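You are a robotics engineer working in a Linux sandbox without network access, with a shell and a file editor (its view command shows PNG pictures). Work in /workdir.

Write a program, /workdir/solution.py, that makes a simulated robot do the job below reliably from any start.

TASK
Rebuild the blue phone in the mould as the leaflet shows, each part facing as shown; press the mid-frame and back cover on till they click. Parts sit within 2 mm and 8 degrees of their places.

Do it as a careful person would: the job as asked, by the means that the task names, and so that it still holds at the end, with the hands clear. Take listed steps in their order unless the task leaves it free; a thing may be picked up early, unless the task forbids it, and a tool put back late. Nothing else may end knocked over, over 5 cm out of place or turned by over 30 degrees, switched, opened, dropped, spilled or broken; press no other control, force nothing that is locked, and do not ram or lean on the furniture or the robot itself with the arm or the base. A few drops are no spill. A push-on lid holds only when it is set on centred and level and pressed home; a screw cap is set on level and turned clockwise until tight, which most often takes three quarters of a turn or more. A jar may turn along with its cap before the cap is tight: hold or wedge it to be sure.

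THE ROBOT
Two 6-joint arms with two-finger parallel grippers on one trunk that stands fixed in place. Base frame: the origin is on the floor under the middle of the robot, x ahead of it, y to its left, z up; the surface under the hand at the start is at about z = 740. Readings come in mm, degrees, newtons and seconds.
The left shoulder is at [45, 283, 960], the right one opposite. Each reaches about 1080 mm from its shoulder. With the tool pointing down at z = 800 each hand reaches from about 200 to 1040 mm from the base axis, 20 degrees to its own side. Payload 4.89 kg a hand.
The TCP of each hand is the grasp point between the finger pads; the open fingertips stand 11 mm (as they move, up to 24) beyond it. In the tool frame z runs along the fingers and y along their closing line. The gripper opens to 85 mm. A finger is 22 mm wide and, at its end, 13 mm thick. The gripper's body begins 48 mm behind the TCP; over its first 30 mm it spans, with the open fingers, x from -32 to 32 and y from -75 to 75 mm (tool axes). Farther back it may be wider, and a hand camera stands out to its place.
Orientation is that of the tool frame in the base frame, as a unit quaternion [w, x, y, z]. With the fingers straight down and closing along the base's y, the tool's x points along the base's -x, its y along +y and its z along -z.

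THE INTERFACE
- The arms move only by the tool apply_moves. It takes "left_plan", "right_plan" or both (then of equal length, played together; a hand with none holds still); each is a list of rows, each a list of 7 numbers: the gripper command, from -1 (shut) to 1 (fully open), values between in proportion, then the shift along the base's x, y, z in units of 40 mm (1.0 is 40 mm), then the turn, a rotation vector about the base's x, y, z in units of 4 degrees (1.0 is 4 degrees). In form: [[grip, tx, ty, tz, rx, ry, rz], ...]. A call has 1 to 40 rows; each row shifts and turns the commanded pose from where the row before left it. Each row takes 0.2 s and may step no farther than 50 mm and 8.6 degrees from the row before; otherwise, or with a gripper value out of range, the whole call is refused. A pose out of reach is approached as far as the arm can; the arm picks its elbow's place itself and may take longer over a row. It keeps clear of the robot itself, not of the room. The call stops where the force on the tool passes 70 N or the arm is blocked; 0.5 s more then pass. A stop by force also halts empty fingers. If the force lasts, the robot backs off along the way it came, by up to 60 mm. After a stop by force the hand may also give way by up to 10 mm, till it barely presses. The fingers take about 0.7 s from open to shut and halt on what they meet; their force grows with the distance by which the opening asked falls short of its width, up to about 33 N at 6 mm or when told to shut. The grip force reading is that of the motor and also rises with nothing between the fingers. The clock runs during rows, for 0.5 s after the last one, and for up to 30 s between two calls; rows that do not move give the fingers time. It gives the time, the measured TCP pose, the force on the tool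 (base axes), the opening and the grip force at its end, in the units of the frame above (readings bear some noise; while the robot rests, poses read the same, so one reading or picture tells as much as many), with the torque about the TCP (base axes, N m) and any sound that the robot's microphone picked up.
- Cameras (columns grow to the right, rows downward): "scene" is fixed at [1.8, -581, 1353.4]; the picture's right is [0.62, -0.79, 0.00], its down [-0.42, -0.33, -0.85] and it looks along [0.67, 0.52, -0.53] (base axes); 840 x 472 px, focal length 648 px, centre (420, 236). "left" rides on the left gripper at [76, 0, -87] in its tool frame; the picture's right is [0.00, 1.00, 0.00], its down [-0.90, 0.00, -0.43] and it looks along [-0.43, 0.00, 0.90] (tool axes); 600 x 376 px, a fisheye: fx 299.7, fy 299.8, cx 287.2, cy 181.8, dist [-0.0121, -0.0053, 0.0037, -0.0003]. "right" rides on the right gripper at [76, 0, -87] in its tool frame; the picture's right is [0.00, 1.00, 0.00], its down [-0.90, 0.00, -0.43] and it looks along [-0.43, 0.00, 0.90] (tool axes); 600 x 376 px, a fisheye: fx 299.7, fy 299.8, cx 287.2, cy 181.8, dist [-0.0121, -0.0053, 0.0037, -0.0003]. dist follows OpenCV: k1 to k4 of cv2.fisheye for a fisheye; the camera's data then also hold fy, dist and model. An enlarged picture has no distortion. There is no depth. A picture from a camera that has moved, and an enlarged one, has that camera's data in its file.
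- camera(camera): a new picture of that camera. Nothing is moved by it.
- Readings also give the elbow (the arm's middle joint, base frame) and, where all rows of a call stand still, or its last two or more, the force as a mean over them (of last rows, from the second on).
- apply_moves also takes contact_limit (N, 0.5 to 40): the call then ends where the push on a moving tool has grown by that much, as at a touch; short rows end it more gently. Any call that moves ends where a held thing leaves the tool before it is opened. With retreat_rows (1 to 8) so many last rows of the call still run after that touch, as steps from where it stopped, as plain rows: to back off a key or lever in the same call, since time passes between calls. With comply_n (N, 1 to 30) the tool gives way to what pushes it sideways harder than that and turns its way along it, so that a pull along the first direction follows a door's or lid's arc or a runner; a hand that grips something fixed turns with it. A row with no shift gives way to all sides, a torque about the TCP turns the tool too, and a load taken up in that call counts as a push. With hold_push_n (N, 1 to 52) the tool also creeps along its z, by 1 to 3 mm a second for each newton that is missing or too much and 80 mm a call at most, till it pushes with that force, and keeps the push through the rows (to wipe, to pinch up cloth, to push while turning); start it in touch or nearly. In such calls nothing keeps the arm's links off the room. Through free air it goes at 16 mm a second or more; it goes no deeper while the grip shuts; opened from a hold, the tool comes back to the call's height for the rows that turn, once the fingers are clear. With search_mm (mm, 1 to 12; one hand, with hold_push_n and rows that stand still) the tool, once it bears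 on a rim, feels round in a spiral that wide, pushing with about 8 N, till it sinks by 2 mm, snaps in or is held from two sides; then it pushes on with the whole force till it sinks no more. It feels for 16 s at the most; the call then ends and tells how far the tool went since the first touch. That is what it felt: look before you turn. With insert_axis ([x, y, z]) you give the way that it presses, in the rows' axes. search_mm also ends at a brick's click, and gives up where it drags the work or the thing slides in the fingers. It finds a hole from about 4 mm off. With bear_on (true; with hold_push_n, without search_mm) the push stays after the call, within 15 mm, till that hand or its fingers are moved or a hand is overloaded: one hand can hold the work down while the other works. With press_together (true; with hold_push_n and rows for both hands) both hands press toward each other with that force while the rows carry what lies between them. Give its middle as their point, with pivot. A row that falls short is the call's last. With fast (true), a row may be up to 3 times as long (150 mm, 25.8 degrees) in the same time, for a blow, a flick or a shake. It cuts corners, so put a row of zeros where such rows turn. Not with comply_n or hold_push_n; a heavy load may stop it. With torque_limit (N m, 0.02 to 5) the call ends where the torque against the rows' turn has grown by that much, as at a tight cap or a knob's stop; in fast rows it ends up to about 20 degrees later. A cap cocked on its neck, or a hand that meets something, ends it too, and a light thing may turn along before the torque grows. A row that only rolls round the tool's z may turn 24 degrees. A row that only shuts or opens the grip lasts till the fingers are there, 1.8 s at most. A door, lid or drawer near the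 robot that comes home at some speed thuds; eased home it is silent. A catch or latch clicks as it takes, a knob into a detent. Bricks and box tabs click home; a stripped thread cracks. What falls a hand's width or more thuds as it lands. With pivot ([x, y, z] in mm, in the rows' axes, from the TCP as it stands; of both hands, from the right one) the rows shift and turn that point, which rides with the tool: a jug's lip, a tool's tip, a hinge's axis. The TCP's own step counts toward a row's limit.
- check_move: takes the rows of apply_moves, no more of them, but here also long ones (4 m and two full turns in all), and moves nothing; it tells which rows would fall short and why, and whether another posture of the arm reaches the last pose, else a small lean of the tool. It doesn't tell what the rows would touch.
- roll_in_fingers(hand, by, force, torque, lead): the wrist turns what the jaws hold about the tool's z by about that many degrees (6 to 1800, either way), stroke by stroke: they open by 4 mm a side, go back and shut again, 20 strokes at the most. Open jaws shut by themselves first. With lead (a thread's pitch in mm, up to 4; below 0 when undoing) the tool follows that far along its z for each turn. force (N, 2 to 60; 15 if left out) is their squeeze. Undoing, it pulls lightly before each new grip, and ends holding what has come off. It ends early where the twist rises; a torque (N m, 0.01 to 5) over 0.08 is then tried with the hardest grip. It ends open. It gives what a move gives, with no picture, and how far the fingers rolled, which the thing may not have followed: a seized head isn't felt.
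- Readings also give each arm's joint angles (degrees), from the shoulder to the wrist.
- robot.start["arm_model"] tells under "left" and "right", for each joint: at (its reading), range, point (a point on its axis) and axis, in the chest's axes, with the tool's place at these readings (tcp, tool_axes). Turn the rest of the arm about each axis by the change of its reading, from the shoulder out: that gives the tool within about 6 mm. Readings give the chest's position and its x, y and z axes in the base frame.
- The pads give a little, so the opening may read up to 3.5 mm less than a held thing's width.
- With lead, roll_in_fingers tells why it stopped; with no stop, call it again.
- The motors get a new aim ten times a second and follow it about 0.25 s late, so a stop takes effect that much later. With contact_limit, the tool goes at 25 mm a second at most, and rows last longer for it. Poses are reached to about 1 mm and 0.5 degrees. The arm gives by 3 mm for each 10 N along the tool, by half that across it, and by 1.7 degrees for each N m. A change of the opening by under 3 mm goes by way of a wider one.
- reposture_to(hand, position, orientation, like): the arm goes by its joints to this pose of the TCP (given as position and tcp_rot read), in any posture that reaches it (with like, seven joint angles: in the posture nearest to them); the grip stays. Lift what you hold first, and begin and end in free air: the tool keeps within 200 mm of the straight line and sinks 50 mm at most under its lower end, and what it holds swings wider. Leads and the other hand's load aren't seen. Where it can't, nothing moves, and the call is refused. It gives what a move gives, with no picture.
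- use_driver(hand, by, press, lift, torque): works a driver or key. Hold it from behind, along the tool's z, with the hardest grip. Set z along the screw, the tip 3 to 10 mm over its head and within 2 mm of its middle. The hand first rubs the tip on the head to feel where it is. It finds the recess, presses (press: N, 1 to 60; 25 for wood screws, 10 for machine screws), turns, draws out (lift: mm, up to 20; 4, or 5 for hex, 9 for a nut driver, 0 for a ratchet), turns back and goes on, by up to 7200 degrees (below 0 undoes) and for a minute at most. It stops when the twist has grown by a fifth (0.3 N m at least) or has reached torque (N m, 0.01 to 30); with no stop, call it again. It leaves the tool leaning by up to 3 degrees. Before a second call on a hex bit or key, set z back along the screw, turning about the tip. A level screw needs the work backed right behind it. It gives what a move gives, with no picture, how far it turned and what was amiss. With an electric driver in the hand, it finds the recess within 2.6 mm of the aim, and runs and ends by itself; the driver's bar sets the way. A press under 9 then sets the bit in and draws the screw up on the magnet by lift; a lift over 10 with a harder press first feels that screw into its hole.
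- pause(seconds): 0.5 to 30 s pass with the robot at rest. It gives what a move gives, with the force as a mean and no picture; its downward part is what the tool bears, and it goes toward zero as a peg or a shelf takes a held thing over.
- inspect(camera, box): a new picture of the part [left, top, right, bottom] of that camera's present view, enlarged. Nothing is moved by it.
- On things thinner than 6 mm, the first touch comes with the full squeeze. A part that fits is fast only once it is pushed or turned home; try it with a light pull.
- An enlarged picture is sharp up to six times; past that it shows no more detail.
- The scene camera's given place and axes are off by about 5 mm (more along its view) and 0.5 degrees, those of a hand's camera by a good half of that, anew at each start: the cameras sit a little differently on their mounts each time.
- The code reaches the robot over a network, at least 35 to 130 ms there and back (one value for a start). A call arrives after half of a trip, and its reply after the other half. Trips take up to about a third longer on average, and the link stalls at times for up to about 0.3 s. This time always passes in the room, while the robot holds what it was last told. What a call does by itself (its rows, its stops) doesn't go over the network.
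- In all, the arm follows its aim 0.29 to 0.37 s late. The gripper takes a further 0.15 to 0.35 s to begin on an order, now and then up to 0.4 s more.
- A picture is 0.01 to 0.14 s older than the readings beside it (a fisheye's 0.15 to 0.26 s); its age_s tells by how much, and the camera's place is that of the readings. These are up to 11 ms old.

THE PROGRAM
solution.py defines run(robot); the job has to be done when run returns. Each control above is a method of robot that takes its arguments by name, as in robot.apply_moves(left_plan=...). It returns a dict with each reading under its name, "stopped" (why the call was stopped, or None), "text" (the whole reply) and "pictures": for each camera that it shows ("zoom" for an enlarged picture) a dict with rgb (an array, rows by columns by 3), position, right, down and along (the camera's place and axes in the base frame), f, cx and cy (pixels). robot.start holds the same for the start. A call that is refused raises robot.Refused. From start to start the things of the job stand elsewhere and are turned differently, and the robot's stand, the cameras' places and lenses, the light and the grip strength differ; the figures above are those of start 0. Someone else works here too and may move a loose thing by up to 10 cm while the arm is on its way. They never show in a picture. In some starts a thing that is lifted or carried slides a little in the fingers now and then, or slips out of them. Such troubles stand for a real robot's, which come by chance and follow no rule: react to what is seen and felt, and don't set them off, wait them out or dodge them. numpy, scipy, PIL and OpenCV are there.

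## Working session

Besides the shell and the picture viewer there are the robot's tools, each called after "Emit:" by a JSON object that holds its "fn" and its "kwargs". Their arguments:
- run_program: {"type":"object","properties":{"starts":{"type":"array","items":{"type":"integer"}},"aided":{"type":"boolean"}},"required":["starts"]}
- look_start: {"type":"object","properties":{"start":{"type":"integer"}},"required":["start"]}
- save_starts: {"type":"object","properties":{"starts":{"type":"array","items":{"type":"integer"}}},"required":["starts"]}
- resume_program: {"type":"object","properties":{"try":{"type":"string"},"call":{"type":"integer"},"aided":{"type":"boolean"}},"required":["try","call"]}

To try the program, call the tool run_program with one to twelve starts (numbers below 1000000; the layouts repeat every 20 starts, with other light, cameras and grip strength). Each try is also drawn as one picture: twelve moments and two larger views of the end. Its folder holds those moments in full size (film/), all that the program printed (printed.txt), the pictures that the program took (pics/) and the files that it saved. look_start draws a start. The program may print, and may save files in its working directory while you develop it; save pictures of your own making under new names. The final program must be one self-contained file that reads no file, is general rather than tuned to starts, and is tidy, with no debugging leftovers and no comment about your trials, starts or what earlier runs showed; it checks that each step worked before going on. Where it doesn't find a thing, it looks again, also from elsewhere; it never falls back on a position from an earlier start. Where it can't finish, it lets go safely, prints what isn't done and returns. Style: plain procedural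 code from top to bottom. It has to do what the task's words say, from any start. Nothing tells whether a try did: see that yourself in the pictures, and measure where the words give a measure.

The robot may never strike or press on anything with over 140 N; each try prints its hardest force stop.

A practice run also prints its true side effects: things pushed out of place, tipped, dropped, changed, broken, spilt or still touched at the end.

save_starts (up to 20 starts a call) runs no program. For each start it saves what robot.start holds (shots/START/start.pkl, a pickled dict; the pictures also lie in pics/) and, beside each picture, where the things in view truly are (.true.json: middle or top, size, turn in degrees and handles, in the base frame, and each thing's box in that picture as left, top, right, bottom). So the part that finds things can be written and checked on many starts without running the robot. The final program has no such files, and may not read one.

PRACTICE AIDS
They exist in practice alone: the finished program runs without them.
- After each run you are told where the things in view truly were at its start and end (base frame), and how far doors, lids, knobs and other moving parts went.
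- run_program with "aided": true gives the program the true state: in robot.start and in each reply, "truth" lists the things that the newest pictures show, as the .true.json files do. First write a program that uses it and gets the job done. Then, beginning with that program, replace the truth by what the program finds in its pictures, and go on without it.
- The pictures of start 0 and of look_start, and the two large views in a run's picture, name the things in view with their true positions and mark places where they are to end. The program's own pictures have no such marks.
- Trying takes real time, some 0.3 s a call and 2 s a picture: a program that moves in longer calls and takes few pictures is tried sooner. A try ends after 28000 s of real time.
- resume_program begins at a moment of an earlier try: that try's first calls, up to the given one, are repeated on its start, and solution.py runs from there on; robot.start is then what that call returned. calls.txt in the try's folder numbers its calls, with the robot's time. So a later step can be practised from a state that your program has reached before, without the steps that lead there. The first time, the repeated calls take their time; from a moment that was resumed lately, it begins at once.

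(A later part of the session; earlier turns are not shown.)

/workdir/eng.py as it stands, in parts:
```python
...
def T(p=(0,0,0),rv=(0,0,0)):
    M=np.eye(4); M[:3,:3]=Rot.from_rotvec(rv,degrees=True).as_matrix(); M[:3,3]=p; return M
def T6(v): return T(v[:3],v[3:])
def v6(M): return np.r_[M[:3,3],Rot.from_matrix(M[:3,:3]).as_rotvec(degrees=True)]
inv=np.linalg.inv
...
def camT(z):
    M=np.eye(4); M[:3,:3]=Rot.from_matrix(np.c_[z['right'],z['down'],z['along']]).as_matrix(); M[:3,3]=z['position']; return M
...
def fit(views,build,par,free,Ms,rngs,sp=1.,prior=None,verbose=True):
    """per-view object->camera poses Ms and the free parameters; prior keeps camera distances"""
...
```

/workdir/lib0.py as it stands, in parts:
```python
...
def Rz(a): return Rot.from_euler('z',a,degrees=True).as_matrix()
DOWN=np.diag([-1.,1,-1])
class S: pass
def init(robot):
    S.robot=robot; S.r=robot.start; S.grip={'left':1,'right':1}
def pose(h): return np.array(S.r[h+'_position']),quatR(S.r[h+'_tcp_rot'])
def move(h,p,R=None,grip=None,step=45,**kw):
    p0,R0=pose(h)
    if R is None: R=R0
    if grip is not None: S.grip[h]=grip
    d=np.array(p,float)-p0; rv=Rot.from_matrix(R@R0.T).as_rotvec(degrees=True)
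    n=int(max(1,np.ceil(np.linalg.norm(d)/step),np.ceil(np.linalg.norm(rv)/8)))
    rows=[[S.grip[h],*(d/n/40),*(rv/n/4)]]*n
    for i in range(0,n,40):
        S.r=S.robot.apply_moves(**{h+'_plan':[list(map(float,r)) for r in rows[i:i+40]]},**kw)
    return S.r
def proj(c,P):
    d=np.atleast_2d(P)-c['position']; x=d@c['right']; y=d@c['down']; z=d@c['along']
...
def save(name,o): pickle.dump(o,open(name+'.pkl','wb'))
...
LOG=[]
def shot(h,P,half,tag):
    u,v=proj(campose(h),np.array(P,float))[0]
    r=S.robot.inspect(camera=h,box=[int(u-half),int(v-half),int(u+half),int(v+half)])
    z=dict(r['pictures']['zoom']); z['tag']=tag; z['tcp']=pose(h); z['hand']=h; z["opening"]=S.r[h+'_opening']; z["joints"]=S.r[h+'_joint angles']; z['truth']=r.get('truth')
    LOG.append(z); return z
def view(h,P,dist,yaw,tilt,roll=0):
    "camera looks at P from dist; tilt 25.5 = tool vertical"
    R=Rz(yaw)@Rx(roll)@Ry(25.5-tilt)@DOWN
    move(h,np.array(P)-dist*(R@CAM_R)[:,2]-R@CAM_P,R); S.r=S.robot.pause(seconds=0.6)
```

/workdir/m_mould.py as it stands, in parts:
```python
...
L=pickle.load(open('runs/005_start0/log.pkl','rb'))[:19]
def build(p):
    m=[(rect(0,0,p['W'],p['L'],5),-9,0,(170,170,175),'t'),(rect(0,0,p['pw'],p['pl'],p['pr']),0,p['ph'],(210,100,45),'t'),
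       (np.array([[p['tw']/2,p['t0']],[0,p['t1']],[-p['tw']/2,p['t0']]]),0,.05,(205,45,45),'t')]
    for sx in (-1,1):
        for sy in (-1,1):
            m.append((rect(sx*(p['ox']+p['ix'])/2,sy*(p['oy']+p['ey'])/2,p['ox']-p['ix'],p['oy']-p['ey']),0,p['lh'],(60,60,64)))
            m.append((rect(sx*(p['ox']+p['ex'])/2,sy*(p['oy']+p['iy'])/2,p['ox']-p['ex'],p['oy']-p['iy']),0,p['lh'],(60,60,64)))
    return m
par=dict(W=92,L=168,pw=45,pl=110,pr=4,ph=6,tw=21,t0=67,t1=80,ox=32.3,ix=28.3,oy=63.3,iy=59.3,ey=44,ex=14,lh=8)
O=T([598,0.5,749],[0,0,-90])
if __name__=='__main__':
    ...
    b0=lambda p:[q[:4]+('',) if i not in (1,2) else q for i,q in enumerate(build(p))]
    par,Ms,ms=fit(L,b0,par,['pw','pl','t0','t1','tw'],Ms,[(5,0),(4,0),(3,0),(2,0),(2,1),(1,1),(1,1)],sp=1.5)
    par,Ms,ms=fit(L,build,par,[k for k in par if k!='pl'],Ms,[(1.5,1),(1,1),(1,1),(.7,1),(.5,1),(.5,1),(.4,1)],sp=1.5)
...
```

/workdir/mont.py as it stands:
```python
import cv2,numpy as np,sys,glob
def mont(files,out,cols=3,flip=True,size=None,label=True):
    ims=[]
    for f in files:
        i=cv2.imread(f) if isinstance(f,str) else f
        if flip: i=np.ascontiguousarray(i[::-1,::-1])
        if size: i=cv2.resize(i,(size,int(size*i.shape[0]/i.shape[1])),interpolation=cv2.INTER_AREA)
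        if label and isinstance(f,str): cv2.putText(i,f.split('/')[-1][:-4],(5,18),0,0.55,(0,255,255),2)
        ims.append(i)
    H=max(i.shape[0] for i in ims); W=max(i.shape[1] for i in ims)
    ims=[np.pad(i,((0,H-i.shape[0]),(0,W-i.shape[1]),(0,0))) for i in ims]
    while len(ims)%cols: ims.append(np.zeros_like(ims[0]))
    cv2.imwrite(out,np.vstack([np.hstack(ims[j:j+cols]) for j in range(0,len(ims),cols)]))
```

View /workdir/v/a.png

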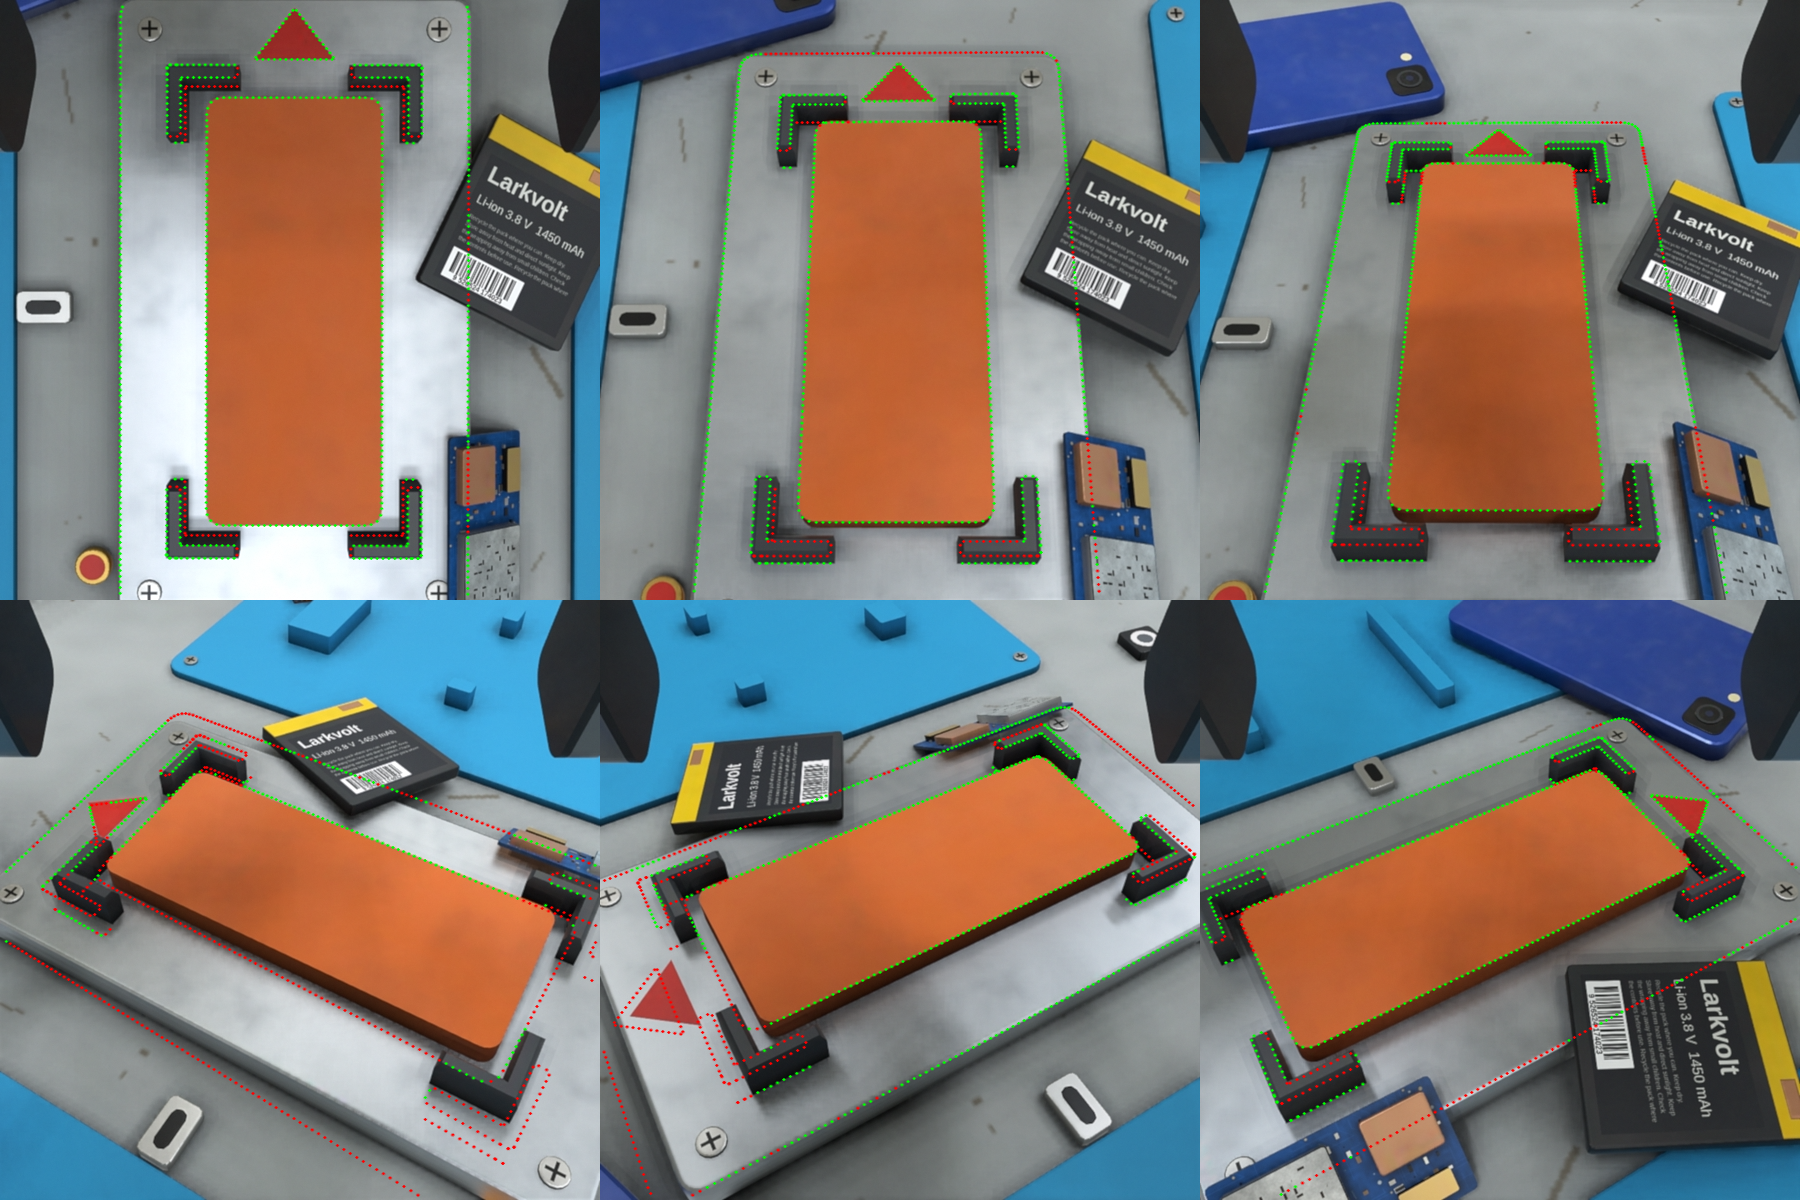

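```bash
cd /workdir; python - <<'EOF'
import re
s=open('m_mould.py').read()
s=s.replace("(210,100,45),'t')","(210,100,45),'tb')")
s=s.replace("par=dict(W=92,L=168,pw=45,pl=110,pr=4,ph=6,tw=21,t0=67,t1=80,ox=32.3,ix=28.3,oy=63.3,iy=59.3,ey=44,ex=14,lh=8)","par=dict(W=90.5,L=164,pw=44,pl=107.5,pr=3.5,ph=6,tw=21,t0=65.4,t1=78.7,ox=31.8,ix=28.3,oy=61.6,iy=58.3,ey=43.7,ex=14,lh=8)")
s=s.replace("O=T([598,0.5,749],[0,0,-90])","O=T([598,2,749],[0,0,-90])")
s=s.replace("Ms,[(5,0),(4,0),(3,0),(2,0),(2,1),(1,1),(1,1)],sp=1.5)","Ms,[(7,0),(6,0),(5,0),(4,0),(3,0)],sp=1.5,prior=Ms)\n    par,Ms,ms=fit(L,b0,par,['pw','t0','t1','tw','ph'],Ms,[(4,0),(3,0),(2,0),(2,1),(1,1),(1,1)],sp=1.5)")
open('m_mould.py','w').write(s)
EOF
python m_mould.py
```

```text
res mm [0.065 0.13  0.158 0.077 0.129 0.17  0.65  0.155 0.105 0.07  0.143 0.163
 0.055 0.145 0.164 0.045 0.165 0.14  0.07 ]
{'W': 90.5, 'L': 164.0, 'pw': 44.0, 'pl': 107.5, 'pr': 3.5, 'ph': 6.0, 'tw': 21.0, 't0': 65.4, 't1': 78.7, 'ox': 31.8, 'ix': 28.3, 'oy': 61.6, 'iy': 58.3, 'ey': 43.7, 'ex': 14.0, 'lh': 8.0}
res mm [0.017 0.023 0.047 0.021 0.016 0.026 0.327 0.019 0.028 0.014 0.024 0.053
 0.011 0.014 0.032 0.011 0.017 0.019 0.012]
{'W': 90.5, 'L': 164.0, 'pw': 44.09, 'pl': 107.5, 'pr': 3.5, 'ph': 6.58, 'tw': 21.0, 't0': 65.25, 't1': 78.51, 'ox': 31.8, 'ix': 28.3, 'oy': 61.6, 'iy': 58.3, 'ey': 43.7, 'ex': 14.0, 'lh': 8.0}
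res mm [0.031 0.05  0.083 0.027 0.071 0.068 0.154 0.046 0.145 0.028 0.049 0.086
 0.027 0.07  0.078 0.02  0.049 0.157 0.036]
{'W': 90.5, 'L': 161.81, 'pw': 44.13, 'pl': 107.5, 'pr': 3.53, 'ph': 6.7, 'tw': 20.97, 't0': 65.37, 't1': 78.62, 'ox': 31.91, 'ix': 28.56, 'oy': 61.69, 'iy': 58.56, 'ey': 43.7, 'ex': 14.14, 'lh': 7.83}
picture [ 0.61 -1.1   0.33 -0.07 -0.07  0.46  1.91 -4.77  2.11  0.19 -0.04 -0.56
  0.89]
[2.67 1.89 2.78 0.42 0.41 0.14]
[[-3.100e-01 -1.520e+00  1.430e+00  1.000e-01  2.700e-01  6.000e-02]
 [ 1.310e+00 -1.140e+00 -6.800e-01 -7.000e-02  3.700e-01  2.500e-01]
 [ 5.500e-01  1.510e+00  4.200e-01 -6.000e-02 -7.000e-02 -0.000e+00]
 [ 1.690e+00  3.100e+00  2.340e+00  9.000e-02  2.000e-01  6.000e-02]
 [ 1.680e+00  1.760e+00 -1.220e+00  2.000e-02  1.300e-01 -2.000e-02]
 [ 3.250e+00  2.760e+00  9.800e-01  2.700e-01 -3.100e-01 -9.000e-02]
 [ 2.230e+00 -2.410e+00 -1.048e+01 -1.580e+00 -1.280e+00  1.900e-01]
 [-5.420e+00  2.960e+00 -5.000e-02  4.800e-01  1.800e-01  5.000e-02]
 [-6.040e+00  2.870e+00  1.300e-01  4.000e-02  7.000e-01  8.000e-02]
 [ 1.020e+00 -1.800e-01  2.210e+00  9.000e-02  2.700e-01  4.000e-02]
 [ 1.410e+00  4.100e-01 -6.800e-01 -1.100e-01  2.900e-01  1.300e-01]
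 [ 4.100e-01  3.600e-01  4.800e-01 -5.000e-02 -2.300e-01 -9.000e-02]
 [ 1.540e+00 -2.310e+00  2.710e+00  2.300e-01  2.000e-01  2.000e-02]
 [ 1.200e+00 -1.720e+00 -1.450e+00 -2.400e-01 -3.500e-01 -5.000e-02]
 [ 1.530e+00 -1.420e+00  1.240e+00  3.900e-01 -4.200e-01 -4.100e-01]
 [-3.590e+00 -2.020e+00  2.230e+00  4.000e-02  1.100e-01  7.000e-02]
 [-2.900e+00 -1.930e+00 -1.410e+00 -2.700e-01  1.600e-01 -1.500e-01]
 [ 3.010e+00 -6.500e-01  1.000e-02  2.700e-01 -2.400e-01 -1.200e-01]
 [-2.560e+00 -4.300e-01  1.800e+00  3.500e-01  0.000e+00 -3.000e-02]]
tcp [ 0.22 -1.42  2.66  0.03 -0.04  0.42  1.03 -4.58  2.28  0.17 -0.   -0.55
 -0.04]
[2.81 1.83 2.95 0.4  0.39 0.14]
[[ 3.100e-01 -5.300e-01  1.810e+00  1.600e-01  3.700e-01  8.000e-02]
 [ 1.400e-01 -7.600e-01 -9.200e-01 -6.000e-02  3.900e-01  1.900e-01]
 [ 6.300e-01  6.900e-01  5.300e-01  1.000e-02 -1.300e-01 -1.000e-02]
 [ 1.490e+00  2.890e+00  3.510e+00  1.900e-01  1.200e-01  1.100e-01]
 [ 1.610e+00  2.690e+00 -4.800e-01 -1.400e-01 -1.000e-02  2.100e-01]
 [ 2.230e+00  2.620e+00  4.800e-01  2.200e-01 -3.400e-01  1.000e-02]
 [ 3.250e+00 -3.070e+00 -1.085e+01 -1.480e+00 -1.210e+00  4.000e-02]
 [-4.970e+00  1.500e+00 -9.000e-01  4.500e-01  2.000e-01  1.100e-01]
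 [-5.620e+00  2.990e+00  4.000e-02  4.000e-02  7.600e-01  4.000e-02]
 [ 7.000e-02 -4.000e-01  3.070e+00 -4.000e-02  2.700e-01  7.000e-02]
 [ 1.640e+00  4.700e-01 -1.190e+00 -1.300e-01  1.600e-01  4.000e-02]
 [ 1.150e+00 -2.400e-01  5.000e-01  1.500e-01 -1.800e-01 -1.400e-01]
 [ 2.340e+00 -2.840e+00  2.630e+00  1.500e-01  1.500e-01  6.000e-02]
 [ 6.400e-01 -2.040e+00  3.000e-01 -2.500e-01 -2.500e-01 -6.000e-02]
 [ 1.750e+00 -1.160e+00  1.000e-02  3.800e-01 -3.300e-01 -1.900e-01]
 [-3.790e+00 -2.060e+00  1.660e+00  6.000e-02  1.900e-01  6.000e-02]
 [-4.340e+00 -8.000e-02 -2.240e+00 -3.000e-01  1.200e-01 -3.400e-01]
 [ 4.290e+00 -1.010e+00  2.000e-01  2.900e-01 -2.400e-01 -2.300e-01]
 [-2.820e+00  3.200e-01  1.840e+00  3.100e-01 -4.000e-02 -7.000e-02]]
```

```bash
cd /workdir; cat > m2.py <<'EOF'
from m_mould import *
np.set_printoptions(suppress=True,precision=2,linewidth=200)
par,Ms=pickle.load(open('mould_fit.pkl','rb'))
Ms[6]=inv(camT(L[6]))@camT(L[7])@Ms[7]
b0=lambda p:[q[:4]+('',) if i not in (1,2) else q for i,q in enumerate(build(p))]
par,Ms,ms=fit(L,b0,par,['pw','t0','t1','tw','ph'],Ms,[(4,0),(3,0),(2,0),(2,1),(1,1),(1,1),(.5,1),(.5,1)],sp=1.5)
pickle.dump((par,Ms),open('mould_fit2.pkl','wb'))
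for z,M in zip(L,Ms): print(v6(camT(z)@M@T(rv=[0,0,90])), v6(inv(M))[:3], np.linalg.norm(M[:3,3]).round(1))
from scipy.optimize import least_squares
def res(x):
    out=[]
    for z,M in zip(L,Ms):
        M=M.copy(); M[:3,3]*=1+x[12]/100
        E=camT(z)@T6(x[:6])@M; d=v6(inv(O@T6(x[6:12]))@E); out.append(d*[1,1,1,4,4,4])
    return np.ravel(out)
r=least_squares(res,np.zeros(13)); print(r.x.round(2)); R=r.fun.reshape(-1,6)/[1,1,1,4,4,4]; print(R.std(0).round(2)); print(R.round(2))
EOF
python m2.py
```

```text
res mm [0.02 0.02 0.04 0.02 0.01 0.02 0.01 0.01 0.01 0.01 0.02 0.05 0.01 0.01 0.03 0.01 0.01 0.02 0.01]
{'W': 90.5, 'L': 161.81, 'pw': 44.09, 'pl': 107.5, 'pr': 3.53, 'ph': 6.58, 'tw': 20.97, 't0': 65.26, 't1': 78.53, 'ox': 31.91, 'ix': 28.56, 'oy': 61.69, 'iy': 58.56, 'ey': 43.7, 'ex': 14.14, 'lh': 7.83}
[594.62   0.77 752.05  -0.13  -0.2   -0.03] [  0.15   4.17 202.73] 202.8
[591.32  -0.14 754.67  -0.17  -0.02  -0.06] [   1.88 -104.85  234.15] 256.6
[591.72  -1.68 753.3   -0.12   0.21  -0.13] [   1.1  -116.77  147.46] 188.1
[591.48  -4.22 751.12  -0.09  -0.3   -0.02] [ -3.2    5.89 202.76] 202.9
[590.92  -1.6  755.41  -0.31  -0.08  -0.13] [-94.42 -47.72 236.07] 258.7
[589.97  -2.08 752.97  -0.15   0.05  -0.24] [-107.76  -54.65  148.77] 191.6
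[596.86  -4.95 750.37   0.02   0.17   0.04] [ -4.62   0.63 202.53] 202.6
[597.62  -3.24 754.26  -0.58   0.18  -0.12] [-94.88  54.84 236.78] 260.9
[597.95  -2.45 752.05  -0.29   0.03  -0.07] [-106.79   60.45  147.72] 192.0
[593.25  -0.58 751.21  -0.22  -0.24  -0.04] [  1.49   4.29 203.27] 203.3
[591.07  -1.43 754.76  -0.14   0.07  -0.14] [   1.61 -106.26  235.51] 258.4
[591.81  -0.25 753.36   0.1    0.27  -0.12] [   0.54 -116.19  146.51] 187.0
[592.91   3.01 750.61  -0.05  -0.41  -0.06] [  4.4    8.23 202.44] 202.7
[590.94   1.15 755.37   0.14  -0.03  -0.07] [ 98.12 -47.67 235.61] 259.6
[591.26   1.42 752.48   0.1    0.06  -0.14] [108.29 -54.46 147.86] 191.2
[596.82   3.11 751.15  -0.03  -0.12  -0.01] [  4.93   2.01 203.85] 203.9
[597.2    1.51 754.84   0.27  -0.1   -0.07] [ 95.75  54.94 235.01] 259.6
[590.14   0.76 752.85   0.11   0.07  -0.  ] [106.57  69.99 146.95] 194.5
[595.25   1.   751.81   0.56   0.01  -0.09] [ 46.85  42.98 183.36] 194.1
[-0.87 -1.26 -3.75  0.12  0.17 -0.2   2.59 -4.9   0.41 -0.02 -0.04  0.16  3.19]
[1.87 2.93 0.87 0.17 0.18 0.05]
[[-1.09 -0.3  -0.07  0.09  0.07  0.01]
 [-0.38 -1.69  0.43 -0.09 -0.07  0.03]
 [ 1.39 -1.38  0.99 -0.32 -0.08 -0.03]
 [ 2.41 -2.86 -1.03  0.4   0.14  0.02]
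 [ 1.32 -2.36  1.1   0.09 -0.14 -0.03]
 [ 1.89 -3.5   0.61 -0.09 -0.01 -0.14]
 [ 2.9   4.35 -1.77  0.05  0.08  0.09]
 [ 2.91  4.28 -0.04 -0.04 -0.47 -0.02]
 [ 1.96  4.52 -0.26  0.05 -0.14  0.03]
 [ 0.23 -1.67 -0.93  0.13 -0.01  0.  ]
 [ 0.9  -1.93  0.45 -0.18 -0.04 -0.05]
 [-0.02 -1.32  1.05 -0.37  0.14 -0.02]
 [-2.13 -1.06 -1.48  0.21 -0.04 -0.02]
 [-1.99 -2.19  1.08 -0.07  0.11  0.02]
 [-2.09 -1.71  0.16 -0.11  0.03 -0.03]
 [-2.46  4.72 -1.03  0.05 -0.19  0.03]
 [-2.43  4.05  0.58  0.12  0.16  0.02]
 [-1.66 -3.09  0.54  0.01  0.04  0.1 ]
 [-1.66  3.12 -0.39  0.07  0.43 -0.02]]
```

```bash
cd /workdir; sed -i 's/^Ms\[6\]=.*/O=T([591,0,753],[0,0,-90]); Ms=[inv(camT(z))@O for z in L]/' m2.py; python m2.py
```

```text
res mm [0.02 0.02 0.04 0.02 0.01 0.02 0.02 0.03 0.03 0.01 0.02 0.05 0.01 0.01 0.03 0.01 0.01 0.02 0.03]
{'W': 90.5, 'L': 161.81, 'pw': 44.09, 'pl': 107.5, 'pr': 3.53, 'ph': 6.58, 'tw': 20.96, 't0': 65.29, 't1': 78.58, 'ox': 31.91, 'ix': 28.56, 'oy': 61.69, 'iy': 58.56, 'ey': 43.7, 'ex': 14.14, 'lh': 7.83}
[594.63   0.77 752.05  -0.13  -0.11  -0.03] [  0.13   3.86 202.74] 202.8
[591.3   -0.14 754.71  -0.15   0.02  -0.06] [   1.8  -105.    234.04] 256.5
[591.7   -1.68 753.32  -0.11   0.24  -0.14] [   1.07 -116.81  147.4 ] 188.1
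[591.49  -4.22 751.11  -0.1   -0.22  -0.02] [ -3.16   5.6  202.77] 202.9
[590.92  -1.59 755.45  -0.31  -0.01  -0.15] [-94.39 -48.03 235.98] 258.7
[589.96  -2.05 753.    -0.15   0.09  -0.27] [-107.71  -54.81  148.69] 191.6
[588.59   3.52 750.39  -0.56  -0.22  -0.03] [  5.89  10.3  202.42] 202.8
[589.56  -2.94 754.92  -0.19  -0.32   0.09] [-95.96  65.31 234.94] 262.0
[589.64  -2.18 752.4   -0.12   0.12  -0.11] [-107.01   68.44  147.17] 194.4
[593.26  -0.58 751.21  -0.2   -0.15  -0.04] [  1.43   3.97 203.28] 203.3
[591.06  -1.43 754.79  -0.14   0.11  -0.14] [   1.6 -106.4  235.4] 258.3
[591.79  -0.25 753.38   0.11   0.29  -0.13] [   0.54 -116.23  146.44] 187.0
[592.92   3.02 750.6   -0.04  -0.32  -0.06] [  4.34   7.92 202.46] 202.7
[590.93   1.14 755.4    0.15   0.03  -0.04] [ 98.08 -47.99 235.52] 259.6
[591.25   1.39 752.52   0.09   0.11  -0.1 ] [108.25 -54.64 147.76] 191.1
[588.59   3.11 751.19   0.01  -0.26  -0.01] [  4.79  10.74 203.77] 204.1
[588.45   1.48 754.91   0.22  -0.23  -0.13] [ 95.83  64.32 234.7 ] 261.5
[590.12   0.8  752.79   0.15   0.11   0.02] [106.53  69.86 147.13] 194.6
[587.3    1.01 751.85   0.53   0.52   0.02] [ 47.04  49.22 183.74] 196.0
[ 0.26 -2.85 -6.58  0.11  0.04 -0.03 -0.04 -1.15 -2.98 -0.02 -0.05 -0.03  3.93]
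[1.65 0.63 0.47 0.24 0.17 0.08]
[[-1.13  1.39  0.64  0.02 -0.04  0.03]
 [-0.31 -0.26  0.03 -0.12 -0.08  0.01]
 [ 1.32 -0.27  0.5  -0.33 -0.05 -0.06]
 [ 1.4   0.15 -0.31  0.22  0.06  0.04]
 [ 0.12  0.41  0.69 -0.01 -0.16 -0.08]
 [ 0.34 -0.75  0.11 -0.12  0.   -0.2 ]
 [-6.28  0.31 -1.03  0.33 -0.44  0.03]
 [ 1.96  0.48  0.19  0.42 -0.06  0.16]
 [ 0.85  0.78 -0.43 -0.03  0.02 -0.03]
 [ 0.2   0.03 -0.22  0.06 -0.11  0.02]
 [ 0.97 -0.48  0.03 -0.2  -0.07 -0.06]
 [-0.09 -0.23  0.55 -0.38  0.16 -0.05]
 [-0.57  0.82 -0.79  0.25 -0.07 -0.  ]
 [-0.13 -0.31  0.66 -0.09  0.11  0.03]
 [-0.02 -0.16 -0.33 -0.15  0.05 -0.02]
 [-0.22 -0.39 -0.29  0.3  -0.06  0.05]
 [-0.01 -1.34  0.23  0.29  0.16 -0.05]
 [ 1.04  0.53 -0.04 -0.04  0.1   0.1 ]
 [ 0.58 -0.7  -0.18 -0.42  0.49  0.09]]
```

```bash
cd /workdir; python - <<'EOF'
s=open('lib0.py').read()
s=s.replace("S.grip={'left':1,'right':1}","S.grip={'left':1,'right':1}; S.cmd={h:pose(h) for h in ('left','right')}")
s=s.replace("    p0,R0=pose(h)\n","    p0,R0=S.cmd[h]\n").replace("    return S.r\n","    S.cmd[h]=(np.array(p,float),R)\n    if S.r['stopped']: S.cmd[h]=pose(h)\n    return S.r\n")
s=s.replace("z['hand']=h;","z['hand']=h; z['cmd']=S.cmd[h];")
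open('lib0.py','w').write(s)
EOF
cat lib0.py > solution.py; cat >> solution.py <<'EOF'
def run(robot):
    init(robot)
    T={t['name']:t for t in robot.start['truth']}
    move('right',[500,-560,1050])
    h='left'; M=np.array([591,0,755.])
    view(h,M,200,0,25.5); p0,R0=S.cmd[h]
    for d in [(0,0,0),(.3,0,0),(.6,0,0),(.9,0,0),(.6,0,0),(.3,0,0),(0,0,0),(0,.3,0),(0,.6,0),(0,.3,0),(0,0,0),(0,0,.3),(0,0,.6),(0,0,0),(0,0,-.5),(5,0,0),(0,0,0),(-5,0,0),(0,0,0),(0,5,0),(0,0,0),(0,-5,0),(0,0,0),(0,0,20),(0,0,0),(0,0,-20),(0,0,0)]:
        move(h,p0+d,R0); S.r=robot.pause(seconds=.5); shot(h,M,100,'rep')
    for d,yw in [((100,0,0),0),((-100,50,0),60),((0,-100,50),-90)]:
        move(h,p0+d,Rz(yw)@R0); move(h,p0,R0); shot(h,M,100,'rep');  S.r=robot.pause(seconds=.5); shot(h,M,100,'rep'); S.r=robot.pause(seconds=2); shot(h,M,100,'rep')
    for yaw in (-120,-60,0,60,120):
        for tilt,dist in ((0,170),(25,300),(40,190)):
            view(h,M,dist,yaw,tilt); z=shot(h,M,95*200/dist+10,'mould')
    # finger tips
    move(h,[420,-170,800],DOWN)
    for g in (1,.6,.3,0,-.3,-.5,-.7,-.85,-1):
        move(h,[420,-170,772],DOWN,grip=g); S.r=robot.pause(seconds=1); o=S.r['left_opening']; ff=S.r['left_finger_force']
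        r=robot.inspect(camera=h,box=[137,130,437,376]); LOG.append(dict(r['pictures']['zoom'],tag='finger',opening=o,cmd=S.cmd[h],tcp=pose(h)))
        rows=[[g,0,0,-1/40,0,0,0]]*26
        r=S.r=robot.apply_moves(left_plan=rows,contact_limit=3); print(g,o,ff,r['left_position'],r['left_wrist_force'],r['stopped'],r['clock'])
        if g==1: print(r['text'])
        S.r=r=robot.pause(seconds=.6);print('   ',r['left_position'],r['left_wrist_force'])
        S.cmd[h]=pose(h)[0],DOWN
        move(h,[420,-170,772],DOWN)
    move(h,[420,-170,850],DOWN,grip=1)
    for n,half in [('pocketed screen frame',130),('small mid-frame',130),('blue back cover',130),('yellow-banded battery',70),('blue logic board',60),('silver earpiece module',30),('round vibration motor',30),('green port board',30),('black and white loudspeaker',30),('square rear camera',30),('headphone jack module',30)]:
        P=np.array(T[n]['centre'])
        for yaw,tilt in ((0,0),(-110,38),(-55,38),(0,38),(55,38),(110,38)):
            if n in ('pocketed screen frame','blue back cover') and abs(yaw)>100: tilt=25
            view(h,P,180,yaw,tilt); shot(h,P,half,n)
            if n=='pocketed screen frame':
                for dy in (-42,42): shot(h,P+Rz(T[n]['yaw'])@[0,dy,0],60,n)
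        move(h,S.cmd[h][0]+[0,0,40],DOWN)
    save('log',LOG)
EOF
```

```text
(no output)
```

Emit:
{"fn": "run_program", "kwargs": {"starts": [0], "aided": true}}

```text
start 0: the program ran to its end; ended at 511 s after 427 calls; force stops 0; side effects: none; picture: runs/006_start0/film.png
truly, at the start (base frame, mm): pocketed screen frame middle [700.0, 294.0, 745.0], turned 162.0 degrees; blue logic board middle [532.0, -53.0, 748.0], turned 0.0 degrees; headphone jack module middle [468.0, -280.0, 742.0], turned 58.0 degrees; silver earpiece module middle [591.0, 70.0, 742.0], turned 90.0 degrees; square rear camera middle [682.0, -152.0, 746.0], turned 133.0 degrees; black and white loudspeaker middle [445.0, -71.0, 742.0], turned 173.0 degrees; green port board middle [437.0, 14.0, 742.0], turned 116.0 degrees; round vibration motor middle [519.0, 56.0, 742.0], turned 88.0 degrees; yellow-banded battery middle [611.0, -62.0, 749.0], turned -117.0 degrees; small mid-frame middle [579.0, 273.0, 749.0], turned -157.0 degrees; blue back cover middle [698.0, 85.0, 750.0], turned -158.0 degrees; orange narrow plug middle [527.0, 418.0, 743.0], turned -90.0 degrees; label middle [471.0, -440.0, 815.0], turned -90.0 degrees; label feeder middle [511.0, -440.0, 777.0], turned -90.0 degrees; orange wide plug middle [527.0, 482.0, 744.0], turned -90.0 degrees; orange test lead middle [421.0, 450.0, 742.0]
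truly, at the end (base frame, mm): pocketed screen frame middle [700.0, 294.0, 745.0], turned 162.0 degrees; blue logic board middle [532.0, -53.0, 748.0], turned 0.0 degrees; headphone jack module middle [468.0, -280.0, 742.0], turned 58.0 degrees; silver earpiece module middle [591.0, 70.0, 742.0], turned 90.0 degrees; square rear camera middle [682.0, -152.0, 746.0], turned 133.0 degrees; black and white loudspeaker middle [445.0, -71.0, 742.0], turned 173.0 degrees; green port board middle [437.0, 14.0, 742.0], turned 116.0 degrees; round vibration motor middle [519.0, 56.0, 742.0], turned 88.0 degrees; yellow-banded battery middle [611.0, -62.0, 749.0], turned -117.0 degrees; small mid-frame middle [579.0, 273.0, 749.0], turned -157.0 degrees; blue back cover middle [698.0, 85.0, 750.0], turned -158.0 degrees; label middle [471.0, -440.0, 815.0], turned -90.0 degrees; label feeder middle [511.0, -440.0, 777.0], turned -90.0 degrees; mailer left inner wall middle [445.0, -568.0, 741.0], turned to 0.0 degrees (shut 90.0, open 0.0); mailer left wall top middle [445.0, -600.0, 741.0], turned to 0.0 degrees (shut 90.0, open 0.0); mailer left back ear middle [529.0, -640.0, 741.0], turned to 0.0 degrees (shut 90.0, open 0.0)
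truly, parts that move: mailer left inner wall turns from 90 (shut) to 0 (open) degrees: 0 at the start, 0 to 0 on the way, 0 at the end; mailer left wall top turns from 90 (shut) to 0 (open) degrees: 0 at the start, 0 to 0 on the way, 0 at the end; mailer left back ear turns from 90 (shut) to 0 (open) degrees: 0 at the start, 0 to 0 on the way, 0 at the end
1384.5]
left joints allow a turn about the tool's z of: [220.0, -120.0]
chest position: [0.2, -0.6, 959.5]
chest axes: [[1.0, 0.0, 0.0], [0.0, 1.0, 0.0], [0.0, 0.0, 1.0]]
stopped in row 22 (left hand): the force on the tool changed by as much as was asked; the commanded pose now lies on the row's line, as far along as the tool got
    [421.3, -171.1, 750.4] [0.3, -0.5, 0.0]
0.6 68.5 0.1 [419.6, -169.2, 756.9] [-0.6, 0.9, 1.0] stopped in row 18 (left hand): the force on the tool changed by as much as was asked; the commanded pose now lies on the row's line, as far along as the tool got 163.4
    [419.6, -169.3, 757.0] [0.0, -0.8, 0.1]
0.3 55.2 0.1 [419.4, -169.8, 760.1] [-1.0, 1.0, 0.6] stopped in row 14 (left hand): the force on the tool changed by as much as was asked; the commanded pose now lies on the row's line, as far along as the tool got 172.1
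    [419.4, -169.9, 760.1] [0.7, 0.8, 0.7]
0 42.3 0.0 [419.4, -171.0, 762.6] [0.7, 0.2, 0.5] stopped in row 12 (left hand): the force on the tool changed by as much as was asked; the commanded pose now lies on the row's line, as far along as the tool got 180.3
    [419.4, -171.0, 762.7] [0.5, -0.2, -0.2]
-0.3 28.9 0.0 [420.5, -170.6, 763.6] [-0.9, 0.1, 0.8] stopped in row 11 (left hand): the force on the tool changed by as much as was asked; the commanded pose now lies on the row's line, as far along as the tool got 188.4
    [420.5, -170.6, 763.6] [0.1, -1.3, -0.6]
-0.5 21.4 0.1 [420.1, -168.0, 764.2] [0.3, 0.3, 1.5] stopped in row 10 (left hand): the force on the tool changed by as much as was asked; the commanded pose now lies on the row's line, as far along as the tool got 196.3
    [420.1, -168.0, 764.2] [0.4, -0.5, 0.2]
-0.7 12.4 0.1 [419.9, -171.7, 765.1] [-0.5, 0.4, 1.3] stopped in row 10 (left hand): the force on the tool changed by as much as was asked; the commanded pose now lies on the row's line, as far along as the tool got 204.2
    [419.9, -171.7, 765.1] [0.8, -0.4, -0.5]
-0.85 6.9 0.1 [419.9, -169.1, 764.0] [-0.5, 0.1, 1.1] stopped in row 9 (left hand): the force on the tool changed by as much as was asked; the commanded pose now lies on the row's line, as far along as the tool got 211.8
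    [419.9, -169.1, 764.0] [-0.6, -0.3, -0.1]
-1 0.1 26.8 [420.4, -170.4, 764.7] [-0.4, 0.6, -0.2] stopped in row 11 (left hand): the force on the tool changed by as much as was asked; the commanded pose now lies on the row's line, as far along as the tool got 219.8
    [420.4, -170.4, 764.7] [-0.5, 0.4, 0.1]
```

```bash
cd /workdir; ls runs/006*; cat runs/006*/printed.txt
```

```text
calls.txt
film
film.png
log.pkl
pics
printed.txt
solution.py
1 85.5 0.1 [421.3, -171.1, 750.4] [0.0, 0.5, -0.5] stopped in row 22 (left hand): the force on the tool changed by as much as was asked; the commanded pose now lies on the row's line, as far along as the tool got 153.9
clock: 153.9
left_position: [421.3, -171.1, 750.4]
left_tcp_rot: [-0.002, -0.002, 1.0, 0.0]
left_wrist_force: [0.0, 0.5, -0.5]
left_torque: [-0.05, -0.02, 0.03]
left_opening: 85.5
left_finger_force: 0.1
left_joint angles: [47.4, 44.2, 0.0, 89.6, 133.8, 90.0, 47.6]
left_elbow: [256.4, 196.8, 1265.9]
right_position: [501.1, -560.2, 1050.7]
right_tcp_rot: [0.001, -0.001, 1.0, -0.002]
right_wrist_force: [0.1, -0.3, 0.1]
right_torque: [-0.01, 0.0, -0.02]
right_opening: 85.3
right_finger_force: 0.1
right_joint angles: [-34.4, -5.3, 0.0, 108.7, 103.6, 90.1, -34.5]
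right_elbow: [30.5, -394.4, 1384.5]
left joints allow a turn about the tool's z of: [220.0, -120.0]
chest position: [0.2, -0.6, 959.5]
chest axes: [[1.0, 0.0, 0.0], [0.0, 1.0, 0.0], [0.0, 0.0, 1.0]]
stopped in row 22 (left hand): the force on the tool changed by as much as was asked; the commanded pose now lies on the row's line, as far along as the tool got
    [421.3, -171.1, 750.4] [0.3, -0.5, 0.0]
0.6 68.5 0.1 [419.6, -169.2, 756.9] [-0.6, 0.9, 1.0] stopped in row 18 (left hand): the force on the tool changed by as much as was asked; the commanded pose now lies on the row's line, as far along as the tool got 163.4
    [419.6, -169.3, 757.0] [0.0, -0.8, 0.1]
0.3 55.2 0.1 [419.4, -169.8, 760.1] [-1.0, 1.0, 0.6] stopped in row 14 (left hand): the force on the tool changed by as much as was asked; the commanded pose now lies on the row's line, as far along as the tool got 172.1
    [419.4, -169.9, 760.1] [0.7, 0.8, 0.7]
0 42.3 0.0 [419.4, -171.0, 762.6] [0.7, 0.2, 0.5] stopped in row 12 (left hand): the force on the tool changed by as much as was asked; the commanded pose now lies on the row's line, as far along as the tool got 180.3
    [419.4, -171.0, 762.7] [0.5, -0.2, -0.2]
-0.3 28.9 0.0 [420.5, -170.6, 763.6] [-0.9, 0.1, 0.8] stopped in row 11 (left hand): the force on the tool changed by as much as was asked; the commanded pose now lies on the row's line, as far along as the tool got 188.4
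    [420.5, -170.6, 763.6] [0.1, -1.3, -0.6]
-0.5 21.4 0.1 [420.1, -168.0, 764.2] [0.3, 0.3, 1.5] stopped in row 10 (left hand): the force on the tool changed by as much as was asked; the commanded pose now lies on the row's line, as far along as the tool got 196.3
    [420.1, -168.0, 764.2] [0.4, -0.5, 0.2]
-0.7 12.4 0.1 [419.9, -171.7, 765.1] [-0.5, 0.4, 1.3] stopped in row 10 (left hand): the force on the tool changed by as much as was asked; the commanded pose now lies on the row's line, as far along as the tool got 204.2
    [419.9, -171.7, 765.1] [0.8, -0.4, -0.5]
-0.85 6.9 0.1 [419.9, -169.1, 764.0] [-0.5, 0.1, 1.1] stopped in row 9 (left hand): the force on the tool changed by as much as was asked; the commanded pose now lies on the row's line, as far along as the tool got 211.8
    [419.9, -169.1, 764.0] [-0.6, -0.3, -0.1]
-1 0.1 26.8 [420.4, -170.4, 764.7] [-0.4, 0.6, -0.2] stopped in row 11 (left hand): the force on the tool changed by as much as was asked; the commanded pose now lies on the row's line, as far along as the tool got 219.8
    [420.4, -170.4, 764.7] [-0.5, 0.4, 0.1]
```

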